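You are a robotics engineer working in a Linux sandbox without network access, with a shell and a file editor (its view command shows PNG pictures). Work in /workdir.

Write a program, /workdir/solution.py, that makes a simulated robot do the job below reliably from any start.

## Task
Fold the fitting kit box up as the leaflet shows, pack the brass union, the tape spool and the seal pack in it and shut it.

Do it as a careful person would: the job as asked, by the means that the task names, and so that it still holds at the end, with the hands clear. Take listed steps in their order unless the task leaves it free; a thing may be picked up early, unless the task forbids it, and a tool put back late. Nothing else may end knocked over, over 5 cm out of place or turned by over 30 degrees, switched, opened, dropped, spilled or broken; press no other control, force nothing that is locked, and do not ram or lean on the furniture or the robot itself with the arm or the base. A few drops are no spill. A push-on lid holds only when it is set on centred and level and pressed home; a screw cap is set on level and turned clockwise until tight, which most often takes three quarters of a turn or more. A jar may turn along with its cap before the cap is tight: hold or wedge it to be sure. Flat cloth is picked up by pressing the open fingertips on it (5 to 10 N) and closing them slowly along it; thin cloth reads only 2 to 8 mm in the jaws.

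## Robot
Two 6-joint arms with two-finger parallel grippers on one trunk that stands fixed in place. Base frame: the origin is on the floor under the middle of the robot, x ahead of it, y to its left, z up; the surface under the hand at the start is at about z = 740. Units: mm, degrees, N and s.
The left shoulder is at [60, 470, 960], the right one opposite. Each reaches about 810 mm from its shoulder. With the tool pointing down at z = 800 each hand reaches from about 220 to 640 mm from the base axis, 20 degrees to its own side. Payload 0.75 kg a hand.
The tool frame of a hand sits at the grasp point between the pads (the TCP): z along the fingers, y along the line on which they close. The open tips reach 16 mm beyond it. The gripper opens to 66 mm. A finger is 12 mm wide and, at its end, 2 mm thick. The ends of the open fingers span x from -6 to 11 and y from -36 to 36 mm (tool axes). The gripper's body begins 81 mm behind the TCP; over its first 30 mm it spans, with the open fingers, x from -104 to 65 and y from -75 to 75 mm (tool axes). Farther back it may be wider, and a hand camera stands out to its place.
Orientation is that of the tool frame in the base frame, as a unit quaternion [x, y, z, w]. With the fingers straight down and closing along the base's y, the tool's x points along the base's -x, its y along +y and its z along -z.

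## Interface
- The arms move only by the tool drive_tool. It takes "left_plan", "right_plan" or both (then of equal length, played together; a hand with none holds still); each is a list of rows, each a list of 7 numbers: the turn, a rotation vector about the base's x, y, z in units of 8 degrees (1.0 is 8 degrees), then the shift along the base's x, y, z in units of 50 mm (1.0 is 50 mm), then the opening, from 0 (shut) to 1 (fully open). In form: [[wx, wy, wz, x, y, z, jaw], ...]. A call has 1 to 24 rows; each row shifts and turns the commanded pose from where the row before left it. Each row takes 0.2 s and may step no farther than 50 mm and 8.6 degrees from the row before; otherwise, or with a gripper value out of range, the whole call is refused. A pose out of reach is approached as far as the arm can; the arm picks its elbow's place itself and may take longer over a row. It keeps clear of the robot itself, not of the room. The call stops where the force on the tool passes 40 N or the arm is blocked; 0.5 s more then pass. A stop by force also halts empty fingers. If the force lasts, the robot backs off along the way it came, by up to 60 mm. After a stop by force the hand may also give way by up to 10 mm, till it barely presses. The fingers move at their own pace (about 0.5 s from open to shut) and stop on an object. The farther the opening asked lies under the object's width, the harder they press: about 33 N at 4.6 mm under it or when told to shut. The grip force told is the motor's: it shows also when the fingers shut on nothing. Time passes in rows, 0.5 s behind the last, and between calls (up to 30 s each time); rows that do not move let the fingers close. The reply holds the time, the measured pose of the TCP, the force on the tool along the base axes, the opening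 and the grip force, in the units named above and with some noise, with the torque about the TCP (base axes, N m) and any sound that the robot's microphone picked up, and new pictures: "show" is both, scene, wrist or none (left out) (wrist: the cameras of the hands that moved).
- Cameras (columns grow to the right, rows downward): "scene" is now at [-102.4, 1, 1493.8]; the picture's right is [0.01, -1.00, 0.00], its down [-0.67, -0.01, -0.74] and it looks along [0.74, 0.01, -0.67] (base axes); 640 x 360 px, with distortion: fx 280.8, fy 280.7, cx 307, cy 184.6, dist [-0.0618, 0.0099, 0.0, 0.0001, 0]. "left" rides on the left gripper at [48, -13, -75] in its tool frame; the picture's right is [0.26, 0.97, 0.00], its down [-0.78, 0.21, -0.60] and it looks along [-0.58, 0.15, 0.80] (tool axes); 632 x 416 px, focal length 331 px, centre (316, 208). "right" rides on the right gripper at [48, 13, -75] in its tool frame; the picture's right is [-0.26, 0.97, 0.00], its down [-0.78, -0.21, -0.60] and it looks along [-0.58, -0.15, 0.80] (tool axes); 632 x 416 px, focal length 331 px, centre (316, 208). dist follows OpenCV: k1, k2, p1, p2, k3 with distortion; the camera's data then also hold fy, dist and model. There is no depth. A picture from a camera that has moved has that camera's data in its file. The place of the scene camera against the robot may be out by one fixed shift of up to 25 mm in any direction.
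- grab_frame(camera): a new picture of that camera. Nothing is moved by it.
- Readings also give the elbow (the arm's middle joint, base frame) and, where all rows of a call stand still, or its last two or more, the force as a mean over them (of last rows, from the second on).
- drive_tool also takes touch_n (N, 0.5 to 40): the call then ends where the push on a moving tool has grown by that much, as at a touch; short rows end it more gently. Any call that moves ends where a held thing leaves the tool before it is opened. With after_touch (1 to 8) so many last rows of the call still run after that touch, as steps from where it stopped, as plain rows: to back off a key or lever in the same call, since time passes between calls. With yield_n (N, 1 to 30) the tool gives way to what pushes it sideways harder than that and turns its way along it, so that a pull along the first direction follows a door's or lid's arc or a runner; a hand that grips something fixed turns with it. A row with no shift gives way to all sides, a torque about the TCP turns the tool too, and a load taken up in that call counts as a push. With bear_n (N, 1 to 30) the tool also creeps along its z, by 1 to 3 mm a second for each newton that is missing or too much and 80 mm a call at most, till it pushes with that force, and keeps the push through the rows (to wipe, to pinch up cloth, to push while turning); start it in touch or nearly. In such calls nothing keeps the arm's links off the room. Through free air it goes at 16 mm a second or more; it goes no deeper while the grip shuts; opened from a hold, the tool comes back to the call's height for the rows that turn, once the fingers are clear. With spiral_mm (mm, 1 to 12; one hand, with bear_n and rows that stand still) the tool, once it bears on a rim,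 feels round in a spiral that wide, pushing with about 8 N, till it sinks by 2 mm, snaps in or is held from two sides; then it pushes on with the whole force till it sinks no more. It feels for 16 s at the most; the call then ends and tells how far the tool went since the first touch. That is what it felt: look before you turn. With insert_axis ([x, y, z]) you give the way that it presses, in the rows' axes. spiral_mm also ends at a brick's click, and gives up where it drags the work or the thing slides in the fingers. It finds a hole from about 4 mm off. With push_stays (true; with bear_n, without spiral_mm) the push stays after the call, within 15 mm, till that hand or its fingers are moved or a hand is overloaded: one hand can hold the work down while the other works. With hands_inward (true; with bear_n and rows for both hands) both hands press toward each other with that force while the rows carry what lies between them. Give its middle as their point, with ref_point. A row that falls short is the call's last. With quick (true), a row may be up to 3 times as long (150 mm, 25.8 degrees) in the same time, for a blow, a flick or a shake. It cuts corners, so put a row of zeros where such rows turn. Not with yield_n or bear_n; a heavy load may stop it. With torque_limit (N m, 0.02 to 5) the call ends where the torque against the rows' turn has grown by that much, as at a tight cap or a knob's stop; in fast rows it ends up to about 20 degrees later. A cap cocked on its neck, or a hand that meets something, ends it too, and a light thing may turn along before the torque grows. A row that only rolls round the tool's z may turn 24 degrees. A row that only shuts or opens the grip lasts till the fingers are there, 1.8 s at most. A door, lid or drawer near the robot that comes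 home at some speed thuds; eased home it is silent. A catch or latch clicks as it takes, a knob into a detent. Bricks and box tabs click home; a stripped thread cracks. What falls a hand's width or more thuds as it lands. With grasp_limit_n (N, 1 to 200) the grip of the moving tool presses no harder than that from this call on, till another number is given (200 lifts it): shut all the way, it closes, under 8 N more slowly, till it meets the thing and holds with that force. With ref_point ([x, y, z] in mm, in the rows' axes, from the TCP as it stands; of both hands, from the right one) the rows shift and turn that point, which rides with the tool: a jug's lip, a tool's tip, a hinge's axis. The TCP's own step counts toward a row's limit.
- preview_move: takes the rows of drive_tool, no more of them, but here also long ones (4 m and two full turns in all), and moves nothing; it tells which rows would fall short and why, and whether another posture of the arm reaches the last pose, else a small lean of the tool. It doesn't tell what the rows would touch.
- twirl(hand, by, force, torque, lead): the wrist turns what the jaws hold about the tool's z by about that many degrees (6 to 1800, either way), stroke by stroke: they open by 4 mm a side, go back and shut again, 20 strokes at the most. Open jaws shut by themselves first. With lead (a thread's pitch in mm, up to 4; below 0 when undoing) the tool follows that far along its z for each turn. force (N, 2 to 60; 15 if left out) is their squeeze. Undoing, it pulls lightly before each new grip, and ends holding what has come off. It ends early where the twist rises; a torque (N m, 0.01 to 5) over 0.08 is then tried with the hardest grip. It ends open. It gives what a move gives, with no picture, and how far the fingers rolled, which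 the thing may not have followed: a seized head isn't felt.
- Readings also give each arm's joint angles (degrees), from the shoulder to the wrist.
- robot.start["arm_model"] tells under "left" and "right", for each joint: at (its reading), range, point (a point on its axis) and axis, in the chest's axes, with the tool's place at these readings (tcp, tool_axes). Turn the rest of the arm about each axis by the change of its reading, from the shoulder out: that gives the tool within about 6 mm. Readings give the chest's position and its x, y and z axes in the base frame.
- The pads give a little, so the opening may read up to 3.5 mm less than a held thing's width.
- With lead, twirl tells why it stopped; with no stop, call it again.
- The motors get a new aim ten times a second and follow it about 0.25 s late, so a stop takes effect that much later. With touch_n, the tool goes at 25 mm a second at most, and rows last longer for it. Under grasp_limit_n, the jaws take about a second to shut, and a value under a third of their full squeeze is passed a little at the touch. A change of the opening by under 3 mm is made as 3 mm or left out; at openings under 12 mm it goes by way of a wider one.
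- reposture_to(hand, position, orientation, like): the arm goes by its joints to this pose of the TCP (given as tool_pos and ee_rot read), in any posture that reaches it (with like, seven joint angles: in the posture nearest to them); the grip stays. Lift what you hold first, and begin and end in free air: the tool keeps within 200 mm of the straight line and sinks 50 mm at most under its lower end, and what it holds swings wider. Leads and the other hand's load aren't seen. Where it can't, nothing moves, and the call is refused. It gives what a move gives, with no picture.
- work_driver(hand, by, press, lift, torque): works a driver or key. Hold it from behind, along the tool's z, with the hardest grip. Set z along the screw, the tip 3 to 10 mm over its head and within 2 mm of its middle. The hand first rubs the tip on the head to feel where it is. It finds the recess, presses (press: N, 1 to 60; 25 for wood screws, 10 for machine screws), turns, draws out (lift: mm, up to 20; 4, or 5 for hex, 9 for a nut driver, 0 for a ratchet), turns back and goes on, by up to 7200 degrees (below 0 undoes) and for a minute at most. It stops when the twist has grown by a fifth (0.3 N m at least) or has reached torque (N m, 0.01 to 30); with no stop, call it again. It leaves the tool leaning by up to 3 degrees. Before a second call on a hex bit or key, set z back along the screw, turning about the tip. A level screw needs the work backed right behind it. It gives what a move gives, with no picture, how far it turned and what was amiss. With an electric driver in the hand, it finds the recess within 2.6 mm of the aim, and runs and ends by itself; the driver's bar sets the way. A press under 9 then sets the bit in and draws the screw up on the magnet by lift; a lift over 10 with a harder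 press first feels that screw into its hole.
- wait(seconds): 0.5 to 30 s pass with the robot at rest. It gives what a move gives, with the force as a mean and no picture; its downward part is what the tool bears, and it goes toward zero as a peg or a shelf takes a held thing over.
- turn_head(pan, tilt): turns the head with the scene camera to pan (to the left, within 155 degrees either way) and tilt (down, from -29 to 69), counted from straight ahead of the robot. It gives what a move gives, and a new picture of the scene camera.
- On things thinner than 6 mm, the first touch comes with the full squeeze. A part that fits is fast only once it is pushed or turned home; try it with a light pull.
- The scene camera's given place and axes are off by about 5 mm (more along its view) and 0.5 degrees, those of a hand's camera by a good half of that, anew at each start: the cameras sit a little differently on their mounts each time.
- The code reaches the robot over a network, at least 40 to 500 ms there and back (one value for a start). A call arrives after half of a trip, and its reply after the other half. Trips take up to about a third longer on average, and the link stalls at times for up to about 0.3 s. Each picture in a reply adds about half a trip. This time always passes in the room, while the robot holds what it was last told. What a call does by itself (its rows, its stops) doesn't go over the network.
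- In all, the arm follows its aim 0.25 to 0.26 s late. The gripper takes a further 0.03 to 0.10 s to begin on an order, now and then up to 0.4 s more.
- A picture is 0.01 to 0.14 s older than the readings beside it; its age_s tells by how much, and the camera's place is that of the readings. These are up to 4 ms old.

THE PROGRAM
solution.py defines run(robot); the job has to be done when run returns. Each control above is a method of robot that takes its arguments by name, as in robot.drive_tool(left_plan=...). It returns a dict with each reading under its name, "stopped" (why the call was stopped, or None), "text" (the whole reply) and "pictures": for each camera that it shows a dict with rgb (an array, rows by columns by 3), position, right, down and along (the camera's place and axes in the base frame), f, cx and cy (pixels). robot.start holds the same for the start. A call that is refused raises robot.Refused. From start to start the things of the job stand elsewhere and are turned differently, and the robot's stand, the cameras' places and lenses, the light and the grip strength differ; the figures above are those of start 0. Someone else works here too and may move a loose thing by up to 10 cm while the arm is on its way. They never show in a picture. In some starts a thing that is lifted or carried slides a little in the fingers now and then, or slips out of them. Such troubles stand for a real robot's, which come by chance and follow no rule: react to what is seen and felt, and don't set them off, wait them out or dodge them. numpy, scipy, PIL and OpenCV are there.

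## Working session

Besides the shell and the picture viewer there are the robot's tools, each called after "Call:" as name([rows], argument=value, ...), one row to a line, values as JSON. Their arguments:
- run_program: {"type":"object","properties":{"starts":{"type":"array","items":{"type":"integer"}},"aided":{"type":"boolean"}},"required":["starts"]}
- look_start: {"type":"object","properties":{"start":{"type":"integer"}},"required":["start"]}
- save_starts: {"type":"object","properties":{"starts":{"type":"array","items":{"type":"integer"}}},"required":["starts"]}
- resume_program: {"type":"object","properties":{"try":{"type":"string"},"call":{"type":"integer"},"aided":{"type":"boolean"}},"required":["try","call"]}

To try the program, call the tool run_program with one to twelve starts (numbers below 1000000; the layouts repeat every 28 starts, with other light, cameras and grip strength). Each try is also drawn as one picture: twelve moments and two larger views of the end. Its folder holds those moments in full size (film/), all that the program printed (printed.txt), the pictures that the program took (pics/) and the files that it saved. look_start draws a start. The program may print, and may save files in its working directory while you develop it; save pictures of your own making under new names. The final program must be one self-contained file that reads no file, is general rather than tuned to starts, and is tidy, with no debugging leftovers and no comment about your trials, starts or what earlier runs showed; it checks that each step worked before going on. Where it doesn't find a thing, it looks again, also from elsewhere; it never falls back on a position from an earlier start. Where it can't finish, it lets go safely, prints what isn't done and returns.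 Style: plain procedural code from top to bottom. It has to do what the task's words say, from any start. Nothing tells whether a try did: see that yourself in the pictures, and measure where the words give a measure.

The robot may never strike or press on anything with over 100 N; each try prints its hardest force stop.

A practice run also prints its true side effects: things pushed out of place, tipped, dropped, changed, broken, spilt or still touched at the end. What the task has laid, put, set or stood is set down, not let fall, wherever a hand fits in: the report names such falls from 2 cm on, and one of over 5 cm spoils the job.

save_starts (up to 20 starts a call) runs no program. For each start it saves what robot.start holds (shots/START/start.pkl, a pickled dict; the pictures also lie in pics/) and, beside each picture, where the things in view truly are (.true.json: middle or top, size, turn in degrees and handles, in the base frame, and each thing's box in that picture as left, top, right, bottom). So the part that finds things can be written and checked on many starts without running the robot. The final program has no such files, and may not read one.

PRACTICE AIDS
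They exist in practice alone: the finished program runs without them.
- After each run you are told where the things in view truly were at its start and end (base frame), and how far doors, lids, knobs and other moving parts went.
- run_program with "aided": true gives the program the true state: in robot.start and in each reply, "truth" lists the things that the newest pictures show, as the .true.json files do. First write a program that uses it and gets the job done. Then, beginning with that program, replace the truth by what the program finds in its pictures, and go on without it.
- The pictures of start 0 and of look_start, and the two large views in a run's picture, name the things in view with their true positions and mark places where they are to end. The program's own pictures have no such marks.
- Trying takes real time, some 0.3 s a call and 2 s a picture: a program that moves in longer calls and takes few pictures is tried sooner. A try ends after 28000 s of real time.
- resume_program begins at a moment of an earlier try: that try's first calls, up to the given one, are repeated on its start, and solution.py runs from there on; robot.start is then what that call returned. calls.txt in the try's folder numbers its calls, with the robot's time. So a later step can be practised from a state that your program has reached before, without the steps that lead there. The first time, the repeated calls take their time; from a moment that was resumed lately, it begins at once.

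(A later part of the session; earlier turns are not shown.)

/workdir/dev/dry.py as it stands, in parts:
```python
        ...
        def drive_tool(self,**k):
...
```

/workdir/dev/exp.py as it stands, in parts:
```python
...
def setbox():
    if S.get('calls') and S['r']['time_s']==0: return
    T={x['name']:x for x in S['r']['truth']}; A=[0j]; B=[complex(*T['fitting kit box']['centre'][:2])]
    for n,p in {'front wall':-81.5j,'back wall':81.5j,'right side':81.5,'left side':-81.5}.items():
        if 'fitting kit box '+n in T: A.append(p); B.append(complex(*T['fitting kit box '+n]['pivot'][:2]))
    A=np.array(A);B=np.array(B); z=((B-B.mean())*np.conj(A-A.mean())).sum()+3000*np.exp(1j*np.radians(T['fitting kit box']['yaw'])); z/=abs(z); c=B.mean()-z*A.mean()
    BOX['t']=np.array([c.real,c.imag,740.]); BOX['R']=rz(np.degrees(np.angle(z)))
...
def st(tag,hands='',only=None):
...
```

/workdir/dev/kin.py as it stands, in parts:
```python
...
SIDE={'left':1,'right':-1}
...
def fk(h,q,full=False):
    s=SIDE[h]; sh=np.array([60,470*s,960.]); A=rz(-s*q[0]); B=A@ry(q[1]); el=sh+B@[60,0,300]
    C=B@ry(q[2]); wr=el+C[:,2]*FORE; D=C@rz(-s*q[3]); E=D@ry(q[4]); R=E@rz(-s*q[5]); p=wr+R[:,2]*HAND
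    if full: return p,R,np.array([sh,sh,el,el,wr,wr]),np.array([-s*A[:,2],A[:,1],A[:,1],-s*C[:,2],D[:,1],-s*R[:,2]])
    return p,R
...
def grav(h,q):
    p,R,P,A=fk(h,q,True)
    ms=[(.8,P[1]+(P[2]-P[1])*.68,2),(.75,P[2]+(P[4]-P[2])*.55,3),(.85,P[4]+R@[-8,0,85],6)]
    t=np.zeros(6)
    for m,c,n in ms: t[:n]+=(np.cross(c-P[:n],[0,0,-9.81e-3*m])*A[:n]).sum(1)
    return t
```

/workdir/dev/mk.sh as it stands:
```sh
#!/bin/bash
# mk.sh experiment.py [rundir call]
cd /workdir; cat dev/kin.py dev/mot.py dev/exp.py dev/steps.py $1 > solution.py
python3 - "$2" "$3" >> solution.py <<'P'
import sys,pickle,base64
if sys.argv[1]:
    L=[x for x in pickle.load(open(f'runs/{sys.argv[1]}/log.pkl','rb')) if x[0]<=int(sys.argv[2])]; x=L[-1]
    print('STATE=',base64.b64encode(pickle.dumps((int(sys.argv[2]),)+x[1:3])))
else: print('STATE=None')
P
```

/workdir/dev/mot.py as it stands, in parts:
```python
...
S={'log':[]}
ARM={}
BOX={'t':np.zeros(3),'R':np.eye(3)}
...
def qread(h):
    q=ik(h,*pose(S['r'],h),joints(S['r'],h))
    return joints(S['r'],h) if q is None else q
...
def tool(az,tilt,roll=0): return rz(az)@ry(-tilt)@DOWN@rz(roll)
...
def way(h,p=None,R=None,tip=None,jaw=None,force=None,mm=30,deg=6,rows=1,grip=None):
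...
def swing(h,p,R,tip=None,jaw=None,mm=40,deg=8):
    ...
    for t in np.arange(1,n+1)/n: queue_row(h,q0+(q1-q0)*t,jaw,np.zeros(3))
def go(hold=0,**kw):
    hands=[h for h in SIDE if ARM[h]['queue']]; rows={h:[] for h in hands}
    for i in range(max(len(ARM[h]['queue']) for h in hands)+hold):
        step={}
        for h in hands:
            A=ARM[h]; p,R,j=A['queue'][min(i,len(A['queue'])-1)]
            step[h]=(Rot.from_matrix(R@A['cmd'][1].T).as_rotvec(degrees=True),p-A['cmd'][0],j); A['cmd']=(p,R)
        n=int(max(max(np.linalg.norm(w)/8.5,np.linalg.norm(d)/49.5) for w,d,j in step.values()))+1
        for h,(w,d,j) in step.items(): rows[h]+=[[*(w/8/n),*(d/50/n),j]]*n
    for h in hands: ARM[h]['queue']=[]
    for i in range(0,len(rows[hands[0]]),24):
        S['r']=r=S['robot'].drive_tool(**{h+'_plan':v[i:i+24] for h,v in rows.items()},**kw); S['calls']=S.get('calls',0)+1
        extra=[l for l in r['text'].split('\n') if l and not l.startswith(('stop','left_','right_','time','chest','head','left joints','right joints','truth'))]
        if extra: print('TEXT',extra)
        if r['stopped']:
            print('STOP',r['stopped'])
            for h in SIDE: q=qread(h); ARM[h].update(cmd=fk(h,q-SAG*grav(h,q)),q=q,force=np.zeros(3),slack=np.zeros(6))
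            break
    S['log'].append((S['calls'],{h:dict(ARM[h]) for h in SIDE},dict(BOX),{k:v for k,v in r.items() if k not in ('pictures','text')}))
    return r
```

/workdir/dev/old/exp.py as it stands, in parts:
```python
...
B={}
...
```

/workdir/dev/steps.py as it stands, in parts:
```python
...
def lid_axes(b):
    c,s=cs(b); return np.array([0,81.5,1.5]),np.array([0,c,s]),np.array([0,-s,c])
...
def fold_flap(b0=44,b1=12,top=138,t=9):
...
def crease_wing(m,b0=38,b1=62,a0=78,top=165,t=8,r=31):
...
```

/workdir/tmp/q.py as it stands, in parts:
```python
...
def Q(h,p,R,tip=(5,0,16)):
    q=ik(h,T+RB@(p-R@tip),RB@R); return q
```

```bash
cd /workdir && cat dev/steps.py && cat dev/kin.py
```

```text
PRESS=18
OTHER={'left':'right','right':'left'}
def cs(a): return np.cos(np.radians(a)),np.sin(np.radians(a))
def low(R,toward=None):
    """lowest corner of the fingertips, of the finger that lies toward the given direction"""
    return (10 if R[2,0]<0 else 0,0 if toward is None else 33*np.sign(R[:,1]@toward),16)
def hold(h,p,R,press=PRESS,up=80):
    swing(h,np.add(p,[0,0,up]),R,low(R),0); way(h,np.add(p,[0,0,10]),mm=25); way(h,p,force=(0,0,-2),mm=3); way(h,force=(0,0,-press),rows=3)
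def unhold(h,up=90):
    way(h,force=(0,0,0),rows=2); way(h,tip_at(h,aim=True)[0]+[0,0,up],mm=25)
def push(h,p,force,**kw):
    """hand h pushes, the other hand braces the box against it"""
    way(h,p,force=force,**kw); n=len(ARM[h]['queue'])-len(ARM[OTHER[h]]['queue'])
    way(OTHER[h],force=(-.6*force[0],-.6*force[1],-PRESS),rows=max(n,1))
def drag(x,y,yaw):
    spots={'left':((0,-120,3),tool(115,10)),'right':((0,120,3),tool(-115,10))}
    for h in SIDE: hold(h,*spots[h],press=15)
    go(); st('down','lr')
    t0=BOX['t'].copy(); a0=np.degrees(np.arctan2(BOX['R'][1,0],BOX['R'][0,0])); da=(yaw-a0+180)%360-180; d=np.array([x,y,740])-t0
    n=int(max(np.linalg.norm(d)/10,abs(da)/3))+1
    for t in np.arange(1,n+1)/n:
        BOX.update(t=t0+d*t,R=rz(a0+da*t))
        for h in SIDE:
            v=spots[h][0]-tip_at(h,aim=True)[0]; way(h,*spots[h],force=v/np.linalg.norm(v)*4+[0,0,-15],mm=99,deg=99)
    go(); st('dragged','lr')
    for h in SIDE: unhold(h)
    go(); st('up')
def crack(h,hinge,out,length,R,F=14,top=28):
    """friction lift of a flat flap whose edge lies length beyond hinge along out; leaves it a little raised"""
    hinge,out=np.array(hinge,float),np.array(out,float); up=np.array([0,0,1.]); edge=hinge+out*length
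    swing(h,edge+out*8+up*70,R,low(R,out),1)
    way(h,edge+out*7+up*10,mm=20); way(h,edge+out*6,force=-3*up,mm=3); go(1)
    push(h,edge-out,-5*out-2*up,mm=4); push(h,None,-F*out-up,rows=3)
    for a in np.arange(4,top+30,4):
        c,s=cs(a); r=out*c+up*s; push(h,hinge+length*r,-F*out+up*min(a,12)/4,mm=20)
        if a>=top:
            go(); st('cracked',h[0])
            if tip_at(h)[0][2]>length*cs(top-2)[1]: break
    push(h,tip_at(h)[0]+out*(10+length*(1-c)),np.zeros(3),rows=2); go(); st('let go')
def fold_side(m,t=8,top=150,F=12):
    h='left'; out=np.array([m,0,0.]); up=np.array([0,0,1.]); R=ry(m*5)@tool(90,15 if m>0 else 25,180)
    hold('right',(-50*m,35,3),tool(-90,20,180)); go(); setbox()
    crack(h,(81.5*m,-20,0),out,51,R); setbox()
    way(h,(m*140,-20,8),mm=10); way(h,(m*139,-20,1),mm=4); push(h,(m*131,-20,1),-5*out,mm=4)
    for a,H in ((20,10),(32,10),(45,8),(60,6),(75,5),(90,4.5)):
        c,s=cs(a); push(h,(m*(83+51*c),-20,51*s-np.interp(a,[20,90],[8,13])),-H*out,mm=6)
        if a==45: go(); st('45','l')
    for a in (105,120,135):
        c,s=cs(a); push(h,(m*(81.5+38*c+1.5*s),-20,1.5+38*s-1.5*c),4.5*np.array([-m*s,0,c]),mm=6)
    c,s=cs(top); push(h,(m*(81.5+38*c+1.5*s),-20,1.5+38*s-1.5*c),F*np.array([-m*s,0,c]),rows=3)
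    go(); st('over','l'); wait(t); st('waited')
    push(h,(m*112,-20,45),np.zeros(3),mm=10); way(h,(m*100,-50,100)); unhold('right',70); go(); st('free')
def roll_ok(h,poses,margin=6):
    q=[ik(h,BOX['t']+BOX['R']@(p-R@[5,0,16]),BOX['R']@R) for p,R in poses]
    if any(x is None for x in q): return False
    q5=np.array(q)[:,5]-ARM[h]['off'][5]
    return abs(q5).max()<175-margin and abs(np.diff(q5)).max()<90
def fold_ear(m,e,top=154):
    h='left' if e<0 else 'right'; hinge=np.array([m*81.5,e*78.1,0]); arm=np.array([0,e*39,31.])
    a0,R=next((a0,R) for a0 in range(-25,30,5) for R in (tool(90*e,0,0),tool(90*e,0,180)) if roll_ok(h,[(hinge+rz(m*e*a)@arm,rz(m*e*a)@R) for a in np.linspace(a0,top,9)]))
    T=rz(m*e*a0); print('ear',m,e,a0)
    swing(h,hinge+T@arm+[0,0,65],T@R,(5,0,16),1); way(h,hinge+T@arm,mm=20); way(h,jaw=0,rows=3); go(1); st('grip',h[0])
    for a in np.linspace(a0,top,22)[1:]:
        T=rz(m*e*a); way(h,hinge+T@arm,T@R,deg=8.5)
    go(); st('bent',h[0]); wait(9)
    for a in np.linspace(top,90,8)[1:]: T=rz(m*e*a); way(h,hinge+T@arm,T@R,deg=10,force=(-2*m,0,-1))
    way(h,rows=2); way(h,jaw=.35,rows=3,force=(0,0,0)); way(h,hinge+T@arm+[0,0,70],mm=20); go(); st('free')
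def fold_front():
    h='left'; R=lambda t:tool(90,t,-90); fw=np.array([0,1.,0]); up=np.array([0,0,1.])
    crack(h,(0,-81.5,0),-fw,106.9,R(10),F=9,top=44); setbox()
    tip=(5,33*np.sign(R(0)[1,1]),16)
    way(h,(0,-215,60),R(35),tip=tip,jaw=0); way(h,(0,-195,10),R(50)); way(h,(0,-170,10),mm=15)
    for a in range(20,91,10):
        c,s=cs(a); push(h,(0,-83-82*c,1.5+82*s),2.5*(fw*s+up*c),mm=20)
    push(h,None,2.5*fw,jaw=.85,rows=7); go(); st('upright','l')
    for t in range(10,91,10):
        c,s=cs(t); r=np.interp(t,[0,40],[33,40]); push(h,(0,-81.5+r*s-1.5*c,52.5+r*c+1.5*s),6*(fw*c-up*s),R=R(50-t/9),mm=8)
        if t in (40,90): go(); st(f't{t}','l')
    wait(3)
    push(h,(0,-58,78),np.zeros(3),mm=8); go(); st('eased','l')
def roll_front():
    h='left'; R=lambda t:tool(90,t,-90); fw=np.array([0,1.,0]); up=np.array([0,0,1.])
    for f in range(0,91,10):
        c,s=cs(f); t=np.interp(f,[0,30,60,90],[40,25,12,0]); y=-74.7+33*c+1.5*s
        push(h,(0,y-1,52.5-33*s+1.5*c),-5*up*c,R=R(t),jaw=(y+83)/cs(t)[0]/66,mm=6)
        if f in (0,30,60,70,80,90): go(1); st(f'f{f}','l')
    push(h,None,0*up,jaw=0.05); go(2); st('pinched','l')
    push(h,None,0*up,jaw=.4,rows=3); go(1); st('open','l'); pic('left')
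def slide(h,p,press=14):
    """drag the pressed fingertip to p"""
    p=np.array(p,float)
    for _ in range(3):
        v=(p-tip_at(h)[0])*[1,1,0]; d=np.linalg.norm(v)
        if d<5: break
        way(h,force=v/d*6+[0,0,-press],rows=2); way(h,tip_at(h,aim=True)[0]+v,mm=8); go(); st('slid',h[0])
    way(h,np.r_[tip_at(h)[0][:2],p[2]],force=(0,0,-press),rows=2); go()
X,Y,Z=np.eye(3)
def lid_axes(b):
    c,s=cs(b); return np.array([0,81.5,1.5]),np.array([0,c,s]),np.array([0,-s,c])
def frame(z,x):
    return np.array([x,np.cross(z,x),z]).T
def lift_edge(h,at,out,R,F,top,V=3,t=0):
    """friction lift: at(a) is the place of the edge at the fold angle a, out its outward direction"""
    swing(h,at(0)+out*8+Z*70,R(0),low(R(0),out),1)
    way(h,at(0)+out*7+Z*12,mm=20); way(h,at(0)+out*6,force=-4*Z,mm=3); go(2); st('landed',h[0])
    dz=Z*np.clip(tip_at(h)[0][2],-3,4)
    push(h,at(0)+dz+out*3,-Z,rows=2); push(h,at(0)+dz-out,-5*out,mm=2); push(h,None,-F*out,rows=3); go(1); st('pushing',h[0])
    for a in np.arange(4,top+30,4):
        n=at(a+1)-at(a); push(h,at(a)+dz,-F*out+n/np.linalg.norm(n)*V*min(a/12,1),R=R(a),mm=20)
        if a>=top:
            go(); st('cracked',h[0])
            if tip_at(h)[0][2]>(at(top-2)+dz)[2]: break
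    if t: wait(t); st('waited')
    push(h,tip_at(h)[0]+out*12,np.zeros(3),rows=2); go(); st('let go')
def tray(pitch,**kw):
    T=rx(pitch); o=np.array([0,-83,0]); way('left',o+T@[0,5,12]+Z*min(pitch,4),T@tool(90,0,-90),**kw)
def grip_tray():
    swing('left',(0,-78,85),tool(90,0,-90),(5,0,16),.6); tray(0,mm=15); way('left',jaw=0,rows=3); go(1); st('tray','l')
def raise_back():
    h='right'; R=tool(-90,80,90)
    swing(h,(0,330,260),tool(-90,60,90),(5,0,16),0); way(h,(0,370,170),R); go()
    for p in range(5,41,5): tray(p,force=0*Z)
    go(); st('tipped','l')
    def spot(p,b):
        o,s,n=lid_axes(b); return np.array([0,-83,0])+rx(p)@(o+s*150-n*2+[0,83,0])
    way(h,spot(40,-9)); go(); st('behind','r')
    for p in range(35,-1,-5): tray(p); way(h,spot(p,np.interp(p,[0,40],[65,-9])),mm=99)
    way('left',force=-PRESS*Z,rows=2); go(); st('down','lr')
    for b in (73,80,86,90): way(h,spot(0,b),force=lid_axes(b)[2]*1.5)
    go(); st('upright','r'); wait(8)
    for b in (75,60,45,30): way(h,spot(0,b),force=0*Z)
    way(h,spot(0,30)+[0,130,30]); way(h,(0,360,200),tool(-90,55,90)); go(); st('free','r')
def fold_wing(m,b0=44,top=135,lean=15,t=9):
    h='right'; c,d=cs(lean); a0,b1=(0,60) if m>0 else (20,50)
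    def at(a,b,depth=166):
        o,s,n=lid_axes(b); r=m*X*cs(a)[0]+n*cs(a)[1]; return o+m*77*X+s*depth+r*32,frame(-s*c-r*d,r*c-s*d)
    R=at(a0,b0)[1]
    swing(h,at(0,b0,275)[0],R,(5,0,16),1); way(h,at(0,b0)[0],mm=25); way(h,jaw=0,rows=3); go(1); st('grip','r')
    for a in np.linspace(a0,top,18)[1:]: way(h,*at(a,np.interp(a,[0,60],[b0,b1])),deg=8.5)
    go(); st('bent','r'); wait(t)
    for u in np.linspace(0,1,7)[1:]: way(h,*at(top*(1-.4*u),b1+(b0-b1)*u),deg=10)
    way(h,jaw=.4,rows=3); way(h,*at(.6*top,b0,275),mm=25); go(); st('free')
def fold_flap(b0=44,b1=12,top=138,t=9):
    h='right'
    def at(b,a,r=22):
        o,s,n=lid_axes(b); f=s*cs(a)[0]+n*cs(a)[1]; return o+s*204+f*r,frame(-f,X)
    swing(h,*at(b0,0,75),(5,0,16),1); way(h,*at(b0,0),mm=25); way(h,jaw=0,rows=3); go(1); st('grip','r')
    for u in np.linspace(0,1,16)[1:]: way(h,*at(b0+(b1-b0)*u,top*u),deg=8.5)
    go(); st('bent','r'); wait(t)
    for u in np.linspace(0,1,7)[1:]: way(h,*at(b1+(b0-b1)*u,top*(1-.4*u)),deg=8.5)
    way(h,jaw=.4,rows=3); way(h,*at(b0,.6*top,75),mm=25); go(); st('free')
def crease_wing(m,b0=38,b1=62,a0=78,top=165,t=8,r=31):
    h='right'; c,d=cs(15)
    def at(a,b,depth=163,back=0):
        o,s,n=lid_axes(b); ch,sh=cs(a/2); w=-m*X*sh+n*ch
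        return dict(p=o+m*77*X+s*depth+w*(r*sh-1.5*ch-back),R=frame(-s*c+w*d,-w*c-s*d),jaw=(2*r*ch+3*sh)/66)
    k=at(a0,b0,270,8); swing(h,k['p'],k['R'],(0,0,16),1); way(h,at(a0,b0,163,8)['p'],mm=25); go(); st('around','r')
    way(h,**at(a0,b0),rows=2); way(h,**at(a0+5,b1),mm=15); go(); st('raised','r')
    for a in np.linspace(a0+5,top,10)[1:]:
        way(h,**at(a,b1),rows=2)
        if abs(a-120)<5 or abs(a-140)<5: go(); st(f'a{a:.0f}','rl')
    go(1); st('shut','rl'); wait(t); st('waited')
    for a in np.linspace(top,85,6)[1:]: way(h,**at(a,b1))
    way(h,**{**at(85,b0,163,8),'jaw':1}); way(h,at(85,b0,270,8)['p'],mm=25); go(); st('free')
import numpy as np
from scipy.spatial.transform import Rotation as Rot
DOWN = np.diag([-1.,1,-1])
SIDE={'left':1,'right':-1}
def rx(a):
    c,s=np.cos(np.radians(a)),np.sin(np.radians(a)); return np.array([[1,0,0],[0,c,-s],[0,s,c]])
def ry(a):
    c,s=np.cos(np.radians(a)),np.sin(np.radians(a)); return np.array([[c,0,s],[0,1,0],[-s,0,c]])
def rz(a):
    c,s=np.cos(np.radians(a)),np.sin(np.radians(a)); return np.array([[c,-s,0],[s,c,0],[0,0,1]])
UP=np.hypot(300,60); KN=np.degrees(np.arctan2(60,300)); FORE=300.; HAND=199.7
LIM=np.array([[-175,175],[-104,70],[2,178],[-175,175],[-105,126],[-175,175]])
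def fk(h,q,full=False):
    s=SIDE[h]; sh=np.array([60,470*s,960.]); A=rz(-s*q[0]); B=A@ry(q[1]); el=sh+B@[60,0,300]
    C=B@ry(q[2]); wr=el+C[:,2]*FORE; D=C@rz(-s*q[3]); E=D@ry(q[4]); R=E@rz(-s*q[5]); p=wr+R[:,2]*HAND
    if full: return p,R,np.array([sh,sh,el,el,wr,wr]),np.array([-s*A[:,2],A[:,1],A[:,1],-s*C[:,2],D[:,1],-s*R[:,2]])
    return p,R
def jac(h,q):
    p,R,P,A=fk(h,q,True); return np.vstack([np.cross(A,p-P).T,A.T])
def ik(h,p,R,near=None):
    s=SIDE[h]; w=np.asarray(p)-R[:,2]*HAND-[60,470*s,960]; az=np.degrees(np.arctan2(w[1],w[0])); r=np.hypot(w[0],w[1]); d=np.hypot(r,w[2])
    if d>UP+FORE-.01: return None
    a=np.degrees(np.arccos((UP**2+d*d-FORE**2)/(2*UP*d))); b=np.degrees(np.arccos((UP**2+FORE**2-d*d)/(2*UP*FORE)))
    q1=np.degrees(np.arctan2(r,w[2]))-a-KN; q2=180-b+KN
    M=(rz(az)@ry(q1+q2)).T@R; q4=np.degrees(np.arccos(np.clip(M[2,2],-1,1)))
    q3=np.degrees(np.arctan2(M[1,2],M[0,2])); q5=np.degrees(np.arctan2(M[2,1],-M[2,0]))
    wrap=lambda x:(x+180)%360-180
    sols=[np.array([-s*az,q1,q2,-s*q3,q4,-s*q5]),np.array([-s*az,q1,q2,wrap(-s*q3+180),-q4,wrap(-s*q5+180)])]
    if near is None: return sols[0]
    return min(sols,key=lambda q:np.abs(q-near).sum())
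def joints(r,h): return np.array(r[h+'_joint angles'])[[0,1,3,4,5,6]]
def pose(r,h): return np.array(r[h+'_tool_pos']), Rot.from_quat(r[h+'_ee_rot']).as_matrix()
def grav(h,q):
    p,R,P,A=fk(h,q,True)
    ms=[(.8,P[1]+(P[2]-P[1])*.68,2),(.75,P[2]+(P[4]-P[2])*.55,3),(.85,P[4]+R@[-8,0,85],6)]
    t=np.zeros(6)
    for m,c,n in ms: t[:n]+=(np.cross(c-P[:n],[0,0,-9.81e-3*m])*A[:n]).sum(1)
    return t
```

Call:
resume_program(try="047_start13", call=119, aided=true)

```text
start 13: the program ran to its end; ended at 472 s after 15 calls; force stops 0; side effects: kit box front is still touched; kit box inner is still touched; picture: runs/048_start13/film.png
truly, at the start (base frame, mm): fitting kit box middle [434.0, 18.0, 741.0], turned -168.0 degrees; brass union middle [547.0, 306.0, 752.0], turned -64.0 degrees; fitting kit box inside top [435.0, 16.0, 743.0], turned -168.0 degrees; tape spool middle [466.0, 386.0, 749.0], turned 74.0 degrees; seal pack middle [347.0, -353.0, 751.0], turned 55.0 degrees; fitting kit box right back ear middle [351.0, -109.0, 741.0], turned to 0.0 degrees (shut 90.0, open 0.0); fitting kit box right front ear middle [308.0, 101.0, 741.0], turned to -0.0 degrees (shut 90.0, open 0.0); fitting kit box right lid wing middle [383.0, -210.0, 741.0], turned to 0.0 degrees (shut 90.0, open 0.0); fitting kit box inner wall middle [401.0, 179.0, 741.0], turned to -0.0 degrees (shut 90.0, open 0.0); fitting kit box wall top middle [407.0, 151.0, 741.0], turned to -0.0 degrees (shut 90.0, open 0.0); fitting kit box right side middle [329.0, -4.0, 741.0], turned to -0.0 degrees (shut 90.0, open 0.0); fitting kit box front wall middle [412.0, 123.0, 741.0], turned to -0.0 degrees (shut 90.0, open 0.0); fitting kit box back wall middle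 [456.0, -87.0, 741.0], turned to -0.0 degrees (shut 90.0, open 0.0); fitting kit box lid middle [477.0, -187.0, 741.0], turned to 0.0 degrees (shut 90.0, open 0.0); fitting kit box left front ear middle [517.0, 145.0, 741.0], turned to -0.0 degrees (shut 90.0, open 0.0); fitting kit box lid flap middle [497.0, -283.0, 741.0], turned to 0.0 degrees (shut 90.0, open 0.0)
truly, at the end (base frame, mm): fitting kit box middle [405.0, 1.0, 742.0], turned -171.0 degrees; brass union middle [547.0, 306.0, 752.0], turned -64.0 degrees; fitting kit box inside top [405.0, -1.0, 744.0], turned -171.0 degrees; tape spool middle [466.0, 386.0, 749.0], turned 74.0 degrees; seal pack middle [344.0, -358.0, 751.0], turned 50.0 degrees; fitting kit box inner wall middle [393.0, 75.0, 768.0], turned to 90.0 degrees (shut 90.0, open 0.0); fitting kit box front wall middle [392.0, 81.0, 768.0], turned to 89.9 degrees (shut 90.0, open 0.0); fitting kit box wall top middle [392.0, 78.0, 793.0], turned to 90.6 degrees (shut 90.0, open 0.0); fitting kit box left side middle [485.0, 14.0, 767.0], turned to 90.7 degrees (shut 90.0, open 0.0); fitting kit box lid flap middle [449.0, -257.0, 878.0], turned to -1.1 degrees (shut 90.0, open 0.0); fitting kit box right side middle [325.0, -13.0, 768.0], turned to 90.5 degrees (shut 90.0, open 0.0); fitting kit box right lid wing middle [357.0, -184.0, 837.0], turned to 85.8 degrees (shut 90.0, open 0.0); fitting kit box left back ear middle [470.0, -68.0, 767.0], turned to 89.2 degrees (shut 90.0, open 0.0); fitting kit box right back ear middle [366.0, -86.0, 768.0], turned to 89.2 degrees (shut 90.0, open 0.0); fitting kit box back wall middle [422.0, -100.0, 758.0], turned to 37.2 degrees (shut 90.0, open 0.0); fitting kit box lid middle [435.0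, -180.0, 819.0], turned to -0.0 degrees (shut 90.0, open 0.0)
truly, parts that move: fitting kit box right back ear turns from 90 (shut) to 0 (open) degrees: 0 at the start, 0 to 89.3 on the way, 89.2 at the end; fitting kit box right front ear turns from 90 (shut) to 0 (open) degrees: -0 at the start, -0 to -0 on the way, -0 at the end; fitting kit box right lid wing turns from 90 (shut) to 0 (open) degrees: 0 at the start, 0 to 151.7 on the way, 85.8 at the end; fitting kit box inner wall turns from 90 (shut) to 0 (open) degrees: -0 at the start, -0 to 90.2 on the way, 90 at the end; fitting kit box wall top turns from 90 (shut) to 0 (open) degrees: -0 at the start, -0 to 90.6 on the way, 90.6 at the end; fitting kit box right side turns from 90 (shut) to 0 (open) degrees: -0 at the start, -0 to 90.6 on the way, 90.5 at the end; fitting kit box front wall turns from 90 (shut) to 0 (open) degrees: -0 at the start, -0 to 90.4 on the way, 89.9 at the end; fitting kit box back wall turns from 90 (shut) to 0 (open) degrees: -0 at the start, -2.7 to 83.3 on the way, 37.2 at the end
#119 start fw=90 iw=90 wt=90 ls=91 fl=-1 rs=90 lw=79 lbe=89 rbe=89 bw=38
#121 around r:[-68.5 206.7 107.8] e[2 2 -0] r[-0 -0 -0] F[10 0 4] g66 rw=78
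#122 raised r:[-66.2 150.1 150.1] e[-2 5 -2] r[0 -0 -1] F[-0 -0 -5] g47 lw=85 lid=2 bw=59
#123 a119 l:[ -0.6 -78. 7.4] e[-3 -1 -5] r[-0 0 0] F[1 -0 19] g8 r:[-60.5 154.7 150.5] e[-6 8 -1] r[-0 0 -1] F[2 1 -0] g34 lw=114 bw=58
#124 a138 l:[ -0.3 -77.7 7.4] e[-3 -1 -5] r[-0 0 0] F[-0 -0 21] g8 r:[-54.1 155. 149.2] e[-4 6 -1] r[-0 0 -0] F[2 2 1] g24 lw=134 bw=58
STOP stopped in row 7 (right hand): the held thing left the tool; the commanded pose is now the measured one
#125 shut l:[ -0. -77.7 7.5] e[0 0 0] r[0 0 0] F[-1 -1 -0] g8 r:[-51. 160.7 145.5] e[0 0 0] r[0 0 0] F[-2 -0 1] g13 lw=158 lid=3 bw=57
#126 waited lw=163
#127 free box[2 0 2] -1 t0 lw=96 lid=-0 bw=37
#128 around r:[ 71.3 205.2 104.5] e[1 0 -4] r[-0 -0 0] F[6 1 3] g66
#129 raised r:[ 66.1 145.8 150.2] e[2 1 -2] r[-1 -0 -0] F[0 1 -5] g47 lid=2
#130 a119 l:[ -3. -78.8 7.7] e[-2 -1 0] r[-0 0 0] F[-1 -1 0] g8 r:[ 56.3 145.6 150.2] e[2 -1 -1] r[-1 0 0] F[1 1 -4] g34 box[-5 -0 2] 2 t0 rw=103
#131 a138 l:[ -3.8 -79. 8. ] e[-2 -1 0] r[0 0 1] F[-1 -0 0] g8 r:[ 52.2 148.3 149.5] e[2 -1 -1] r[-0 -0 -0] F[3 1 -3] g24 box[-6 -1 2] 2 t0 rw=118
STOP stopped in row 7 (right hand): the held thing left the tool; the commanded pose is now the measured one
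#132 shut l:[ -5. -79.8 7.9] e[0 0 0] r[0 0 0] F[-0 -1 -1] g8 r:[ 48.8 155.4 145.6] e[0 0 0] r[0 0 0] F[-1 0 -2] g10 box[-8 -1 2] 3 t0 rw=152
#133 waited box[-13 -3 2] 3 t0 rw=127 lid=2
#134 free box[-11 -4 2] 2 t0 rw=86 lid=-0
```

```bash
cd /workdir && cat dev/flat.py && cat dev/dry.py && ls runs/047_start13/pics | tail -5
```

```text
import cv2
from scipy.ndimage import map_coordinates
HALF=np.array([(0,-188.4),(27.3,-188.4),(29.3,-191.4),(60.4,-191.4),(62.4,-188.4),(75.8,-188.4),(79,-133.4),(83,-133.4),(83,-79),(85,-79),(85,-138.1),(120.6,-138.1),(130.7,-118),(130.7,-78.8),(132.5,-78.8),(132.5,78.8),(130.7,78.8),(130.7,116.4),(120.6,136.6),(85,136.6),(85,79),(81.6,79),(81.6,133.4),(77.8,133.4),(77.8,139),(87.3,141.2),(99.4,151.3),(110.6,167.6),(120.1,186.3),(120.1,262.7),(78,279.5),(78,286.4),(72.4,286.4),(60.6,329),(0,329)],float)
SLOT=np.array([(26.5,-77.4),(26.5,-72.8),(63.2,-72.8),(63.2,-77.4),(26.5,-77.4)])
def flat_samples():
    P=[];N=[];C=[]
    for poly in (HALF,SLOT):
        for i,(a,b) in enumerate(zip(poly,poly[1:])):
            L=np.linalg.norm(b-a); d=(b-a)/L
            if L<7: continue
            n=int(L/5)
            for t in (np.arange(n)+1)/(n+1):
                for m in (1,-1):
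                    P.append((a+(b-a)*t)*[m,1]); N.append([d[1]*m,-d[0]]); C.append(poly is HALF and i not in (7,9,18,19,21,24))
    return np.c_[P,np.zeros(len(P))],np.c_[N,np.zeros(len(P))],np.array(C)
FP,FN,FC=flat_samples()
def sm(im,q): return map_coordinates(im,[q[...,1],q[...,0]],order=1,mode='nearest')
def fit_flat(pic,t,R):
    """t,R: camera in the frame of the blank's top face"""
    f=pic['rgb'].astype('f4'); H,W=f.shape[:2]
    fing=cv2.morphologyEx((f.max(2)<75).astype('u1'),cv2.MORPH_OPEN,np.ones((9,9)))
    fing=cv2.dilate(fing,np.ones((5,5))).astype('f4')
    g=cv2.GaussianBlur(f,(0,0),.7); ch=(g[...,0]-g[...,2])
    cardv=np.percentile(ch[fing==0],85); feat=np.clip(ch/cardv,-.5,1.2)
    def proj(x,P):
        c=(P-t-x[3:])@(Rot.from_rotvec(x[:3]).as_matrix()@R); return c[:,:2]/np.maximum(c[:,2:],5)*pic['f']+[pic['cx']-.5,pic['cy']-.5]
    x=np.zeros(6); pri=np.array([1/.05]*3+[1/10]*3)
    for rng in (45,35,25,16,10,6,4,3,2.5,2.5):
        k=FC if rng>5 else np.ones(len(FP),bool); P,N=FP[k],FN[k]
        u=proj(x,P); tn=proj(x,P+np.cross([0,0,1],N))-u; un=np.c_[tn[:,1],-tn[:,0]]; un/=np.linalg.norm(un,axis=1)[:,None]+1e-9
        un*=np.sign(((proj(x,P+N)-u)*un).sum(1))[:,None]
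        s=np.arange(-rng,rng+.01,1 if rng>5 else .25); q=u[:,None]+un[:,None]*s[None,:,None]
        if rng>5: d=3; G=sm(feat,q-un[:,None]*d)-sm(feat,q+un[:,None]*d); th=.45
        else: d=.8; G=sm(g[...,0],q-un[:,None]*d)-sm(g[...,0],q+un[:,None]*d); th=18
        bad=(sm(fing,q+un[:,None]*d)>0)|(sm(fing,q)>0)|(q<2).any(2)|(q>[W-3,H-3]).any(2)
        G[bad]=0; G*=1-.3*(s/rng)**2; j=G.argmax(1); ok=(G.max(1)>th)&~bad[:,len(s)//2]
        tgt=(u+un*s[j][:,None])[ok]; P=P[ok]; un=un[ok]
        for _ in range(3):
            r=((proj(x,P)-tgt)*un).sum(1); J=np.stack([((proj(x+e,P)-tgt)*un).sum(1)-r for e in np.eye(6)*1e-4],1)/1e-4
            c=max(rng/4,.6); w=1/(1+(r/c)**2)/c**2*.3
            Hh=J.T@(J*w[:,None])+np.diag(pri**2); x=x-np.linalg.solve(Hh,J.T@(w*r)+pri**2*x)
    return t+x[3:],Rot.from_rotvec(x[:3]).as_matrix()@R,int((abs(r)<1).sum()),np.median(abs(r)) if len(r) else 9,Hh
def cam_of(pic): return np.array(pic['position']),np.array([pic['right'],pic['down'],pic['along']]).T
def true_box(truth):
    T={x['name']:x for x in truth}; A=[];B=[]
    K={'fitting kit box':(0,0),'inner wall':(0,-164.6),'front wall':(0,-107.2),'back wall':(0,107.2),'lid':(0,209.3),'lid flap':(0,306.9),'right side':(107.2,0),'left side':(-107.2,0),'right lid wing':(96.6,212.6),'left lid wing':(-96.6,212.6),'right front ear':(107.1,-107.5),'left front ear':(-107.1,-107.5),'right back ear':(107.1,106.8),'left back ear':(-107.1,106.8),'wall top':(0,-136.1)}
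    for n,p in K.items():
        n=n if n.startswith('fit') else 'fitting kit box '+n
        if n in T: A.append(complex(*p)); B.append(complex(*T[n]['centre'][:2]))
    A=np.array(A);B=np.array(B); z=((B-B.mean())*np.conj(A-A.mean())).sum(); z/=abs(z); c=B.mean()-z*A.mean()
    return np.array([c.real,c.imag,743.]),rz(np.degrees(np.angle(z)))
"""dry run of solution.py on an ideal robot: reach and hand-hand clearance"""
import sys,pickle,numpy as np,runpy,io,contextlib
from scipy.spatial import cKDTree
from scipy.spatial.transform import Rotation as Rot
def boxpts(x,y,z,s=7):
    g=[np.linspace(a,b,max(2,int(abs(b-a)/s)+1)) for a,b in (x,y,z)]; P=np.stack(np.meshgrid(*g,indexing='ij'),-1); m=np.zeros(P.shape[:3],bool)
    m[[0,-1]]=m[:,[0,-1]]=m[:,:,[0,-1]]=True; return P[m]
def handpts(side,jaw):
    P=[boxpts((-17,28),(-75,75),(-105,-78)),boxpts((42,68),(-15*side-13,-15*side+13),(-98,-72)),boxpts((-38,16),(-18,18),(-145,-105)),boxpts((-106,-36),(-27,27),(-150,-95)),boxpts((-30,30),(-35,35),(-225,-145))]
    for z in np.arange(16,-78,-5.):
        x=[np.interp(-z,[-16,50,78],v) for v in ([0,-18,-17],[10,35,28])]; y=[np.interp(-z,[-16,50,78],v) for v in ([0,3,3],[1.5,23,23])]
        F=boxpts(x,y,(z,z),5)+[0,33*jaw,0]; P+=[F,F*[1,-1,1]]
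    return np.vstack(P)
def main(start=13,file='solution.py',quiet=True):
    G=runpy.run_path(file); G=G['run'].__globals__; s=pickle.load(open(f'/workdir/shots/{start}/start.pkl','rb'))
    import json
    s['truth']=json.load(open(f'/workdir/shots/{start}/pics/000_scene.true.json'))['things']
    ARM=G['ARM']; hist={'left':[],'right':[]}; cur={}; qr=G['queue_row']; n=[0]
    def queue_row(h,q,jaw,*a): qr(h,q,jaw,*a); hist[h].append((q,jaw))
    G['queue_row']=queue_row; G['savelog']=lambda:0
    if G.get('STATE'): G['setbox']=lambda:0
    class R:
        start=s
        class Refused(Exception): pass
        def reply(self):
            r=dict(s); r['text']=''
            for h in ARM:
                q=ARM[h]['q']; p,M=G['fk'](h,q); r[h+'_tool_pos']=p; r[h+'_ee_rot']=Rot.from_matrix(M).as_quat(); r[h+'_joint angles']=np.insert(q,2,0); r[h+'_grip_width']=66*ARM[h]['jaw']
            return r
        def drive_tool(self,**k):
            n[0]+=1; best=(999,0); low=999; plat=999; reach=0; q1=-99; q4=999
            for h in ARM: cur.setdefault(h,(ARM[h]['q'],ARM[h]['jaw']))
            for i in range(max(map(len,hist.values()))):
                P={}
                for h in ARM:
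                    if i<len(hist[h]): cur[h]=hist[h][i]
                    q,j=cur[h]; p,M,J,_=G['fk'](h,q+ARM[h]['off'],True); H=handpts(G['SIDE'][h],j); P[h]=H@M.T+p
                    low=min(low,P[h][H[:,2]<-40,2].min()-740); reach=max(reach,np.linalg.norm(J[4]-J[0])); q1=max(q1,q[1]); q4=min(q4,abs(q[4]))
                    plat=min(plat,np.linalg.norm(np.maximum(P[h][:,[0,2]]-[180,835],0),axis=1).min())
                    P[h]=np.vstack([P[h]]+[J[4]+(J[2]-J[4])*t+d for t in np.linspace(0,1,15) for d in np.vstack([np.eye(3),-np.eye(3)])*28])
                d=cKDTree(P['left']).query(P['right'])[0].min(); best=min(best,(d,i))
            for h in hist: hist[h].clear()
            if best[0]<25 or low<10 or plat<15 or reach>592 or q1>66 or q4<15: print(f'call {n[0]} hands {best[0]:.0f}@{best[1]} low {low:.0f} platform {plat:.0f} reach {reach:.0f} q1 {q1:.0f} q4 {q4:.0f}',file=sys.stderr)
            return self.reply()
        def wait(self,**k): n[0]+=1; return self.reply()
        def grab_frame(self,**k): n[0]+=1; return s
    with contextlib.redirect_stdout(io.StringIO() if quiet else sys.stdout): G['run'](R())
    print('dry ok',n[0],'calls')
if __name__=='__main__': main(int(sys.argv[1]) if len(sys.argv)>1 else 13)ls: cannot access 'runs/047_start13/pics': No such file or directory
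```

View /workdir/runs/048_start13/film.png

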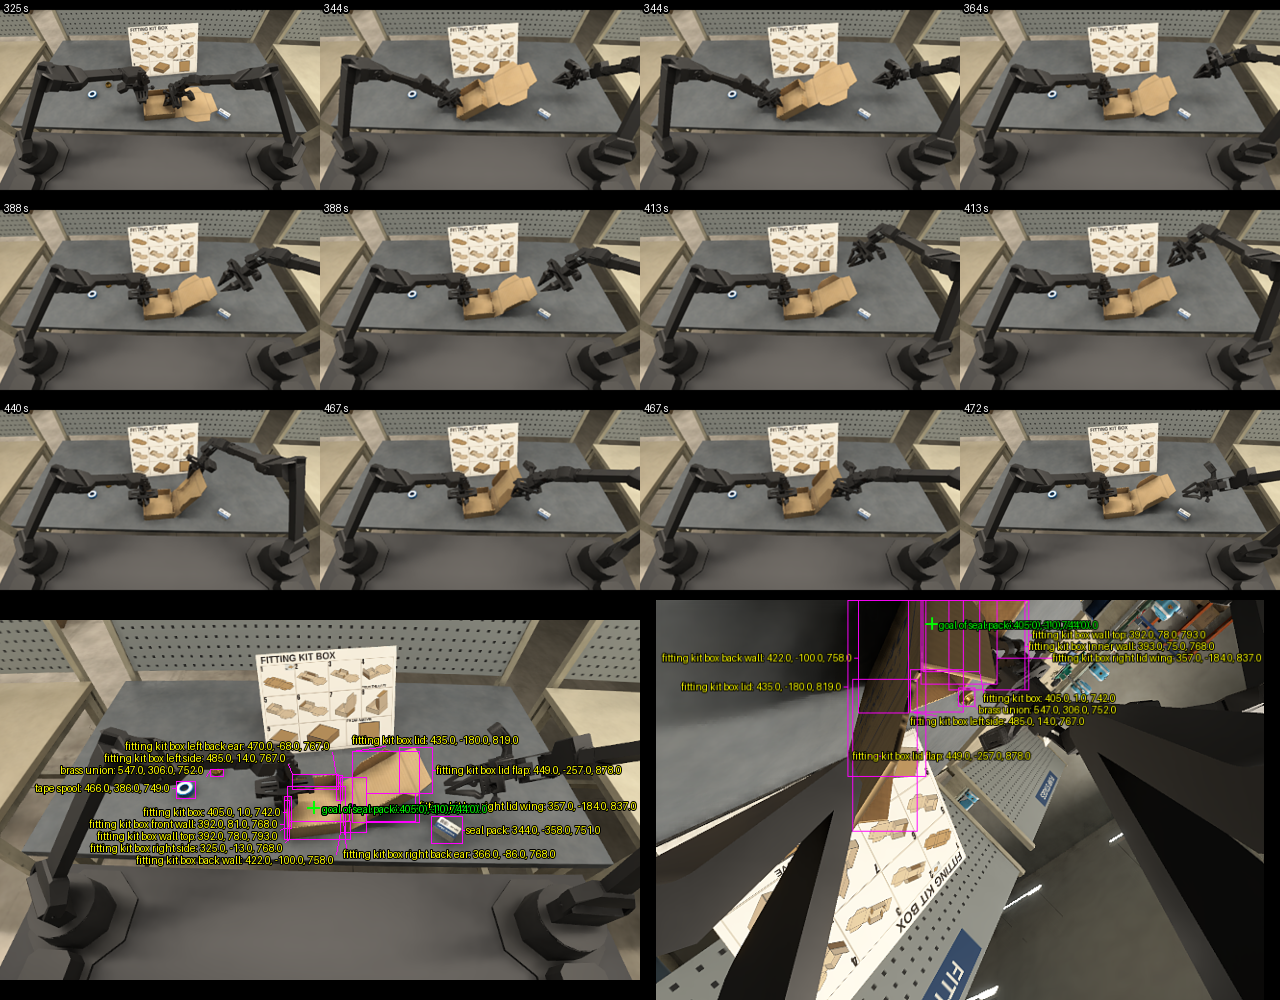

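```bash
cd /workdir && python3 - <<'P'
s=open('dev/mot.py').read()
i=s.index('def go(')
s=s[:i]+'''def go(hold=0,**kw):
    import re
    hands=[h for h in SIDE if ARM[h]['queue']]; n=max(len(ARM[h]['queue']) for h in hands)+hold; aims={}
    for h in SIDE:
        A=ARM[h]; Q=A['queue'] or [(*A['cmd'],A.get('grip',0 if S['r'][h+'_grip_force']>3 else A['jaw']))]; aims[h]=Q+Q[-1:]*(n-len(Q)); A['queue']=[]; A['grip']=Q[-1][2]
    i=0
    while i<n:
        rows={h:[] for h in hands}; index=[]
        while i<n:
            step={h:(Rot.from_matrix(aims[h][i][1]@ARM[h]['cmd'][1].T).as_rotvec(degrees=True),aims[h][i][0]-ARM[h]['cmd'][0]) for h in hands}
            k=int(max(max(np.linalg.norm(w)/8.5,np.linalg.norm(d)/49.5) for w,d in step.values()))+1
            if index and len(index)+k>24: break
            for h,(w,d) in step.items(): rows[h]+=[[*(w/8/k),*(d/50/k),aims[h][i][2]]]*k; ARM[h]['cmd']=aims[h][i][:2]
            index+=[i]*k; i+=1
        S['r']=r=S['robot'].drive_tool(**{h+'_plan':v for h,v in rows.items()},**kw); S['calls']=S.get('calls',0)+1
        extra=[l for l in r['text'].split('\\n') if l and not l.startswith(('stop','left_','right_','time','chest','head','left joints','right joints','truth'))]
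        if extra: print('TEXT',extra)
        if r['stopped']:
            print('STOP',r['stopped'][:70])
            for h in SIDE: q=qread(h); ARM[h]['cmd']=fk(h,q-SAG*grav(h,q))
            if 'left the tool' in r['stopped']:
                m=re.search(r'row (\\d+)',r['stopped']); i=min(index[min(int(m[1]),len(index))-1]+1 if m else n,n-1); hands=list(SIDE); continue
            for h in SIDE: ARM[h].update(q=qread(h),force=np.zeros(3),slack=np.zeros(6))
            break
    S['log'].append((S['calls'],{h:dict(ARM[h]) for h in SIDE},dict(BOX),{k:v for k,v in r.items() if k not in ('pictures','text')}))
    return r
'''
open('dev/mot.py','w').write(s)
P
cat >> dev/steps.py <<'P'
def lid_at(b,l):
    """hinge, direction and inner normal of the lid"""
    o,s,n=lid_axes(b); return (o+51*s,*lid_axes(b+l)[1:])
def close_lid(b0=38,f0=62):
    RL=tool(90,60,180); RR=lambda t:tool(-90,t,90); tipB=(5,33*np.sign(RR(0)[:,1]@-Y),16)
    swing('left',(0,-120,110),RL,(5,0,16),1); way('left',(0,-100,40)); way('left',(0,-85,38),force=Y*.5,mm=5)
    def spot(b,l,r):
        o,s,n=lid_at(b,l); return o+s*r-n*1.5
    swing('right',(0,350,220),RR(60),tipB,0); way('right',spot(b0-14,0,134)+[0,60,0],RR(78)); way('right',spot(b0-8,0,134)); go(); st('behind','lr')
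    for b in np.linspace(b0,90,7): way('right',spot(b,0,np.interp(b,[b0,90],[134,100])),force=lid_axes(b)[2]*1.5,mm=20)
    way('left',force=Y*1.5,rows=6); go(); st('upright','lr')
    for l in range(5,63,3):
        r=np.interp(l,[0,30],[100,57]); F=np.interp(l,[0,16,40],[150,260,200])/r; n=lid_at(90,l)[2]
        way('right',spot(90,l,r),RR(np.interp(l,[0,30,62],[78,62,42])),jaw=min(l/30,1),force=n*F,mm=99,deg=99); way('left',force=-Y*(n@Y)*F)
        if l in (17,29,38,47,62): go(1); st(f'l{l}','lr')
def tuck(f0=62):
    RL=tool(90,60,180); RR=lambda t:tool(-90,t,90)
    def flap(l,f,r=26,off=0):
        o,s,n=lid_at(90,l); d,m=lid_axes(90+l+f)[1:]; return o+153*s+d*r-m*(1.5+off+5*abs(RL[:,0]@m)),m
    def vee(l,F,brace):
        o,s,n=lid_at(90,l); B=o+57*s-1.5*n; t=np.degrees(np.arccos((83-B[1])/66))
        way('right',B,RR(t),force=n*F-Y*brace,mm=99,deg=99)
    way('left',(0,-125,60),force=0*Y); way('left',(0,-120,125)); way('left',flap(62,f0,off=10)[0]); vee(62,3,0); go(1); st('ready','lr')
    for u in np.linspace(0,1,11):
        l=62+6*u; p,m=flap(l,f0+(108-f0)*u); F=min(u*2.5,1)*6; way('left',p,force=m*F,mm=99); vee(l,3*(1-u),F*m[1])
        if abs(u-.5)<.01 or u==1: go(1); st(f'u{u}','lr')
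    for u in np.linspace(0,1,6)[1:]:
        l=68+11*u; p,m=flap(l,108-8*u); way('left',p,force=m*6-Z,mm=99); vee(l,3*u,6*m[1])
    go(1); st('in','lr')
P
cat > dev/e12.py <<'P'
def main():
    setbox(); st('start')
    crease_wing(-1); setbox(); crease_wing(1); setbox(); fold_flap(top=110); setbox()
    way('left',force=0*Z,rows=2); way('left',jaw=.5,rows=3); way('left',(0,-78,90)); go(); st('off'); setbox()
    close_lid(); setbox(); tuck()
P
dev/mk.sh dev/e12.py 047_start13 119 && python3 dev/dry.py
```

```text
dry ok 31 callscall 21 hands 147@0 low -3 platform 111 reach 527 q1 48 q4 45
call 22 hands 200@13 low -3 platform 116 reach 422 q1 43 q4 46
call 23 hands 166@4 low -3 platform 116 reach 431 q1 40 q4 46
call 24 hands 153@3 low -3 platform 116 reach 435 q1 42 q4 46
call 25 hands 144@2 low -3 platform 116 reach 439 q1 41 q4 46
call 26 hands 136@2 low -3 platform 116 reach 445 q1 40 q4 46
call 27 hands 123@4 low -3 platform 116 reach 458 q1 39 q4 44
call 28 hands 122@6 low 8 platform 110 reach 461 q1 38 q4 41
```

```bash
cd /workdir && sed -i 's/RL=tool(90,60,180)/RL=tool(90,50,180)/' dev/steps.py && dev/mk.sh dev/e12.py 047_start13 119 && python3 dev/dry.py
```

```text
dry ok 31 calls
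```

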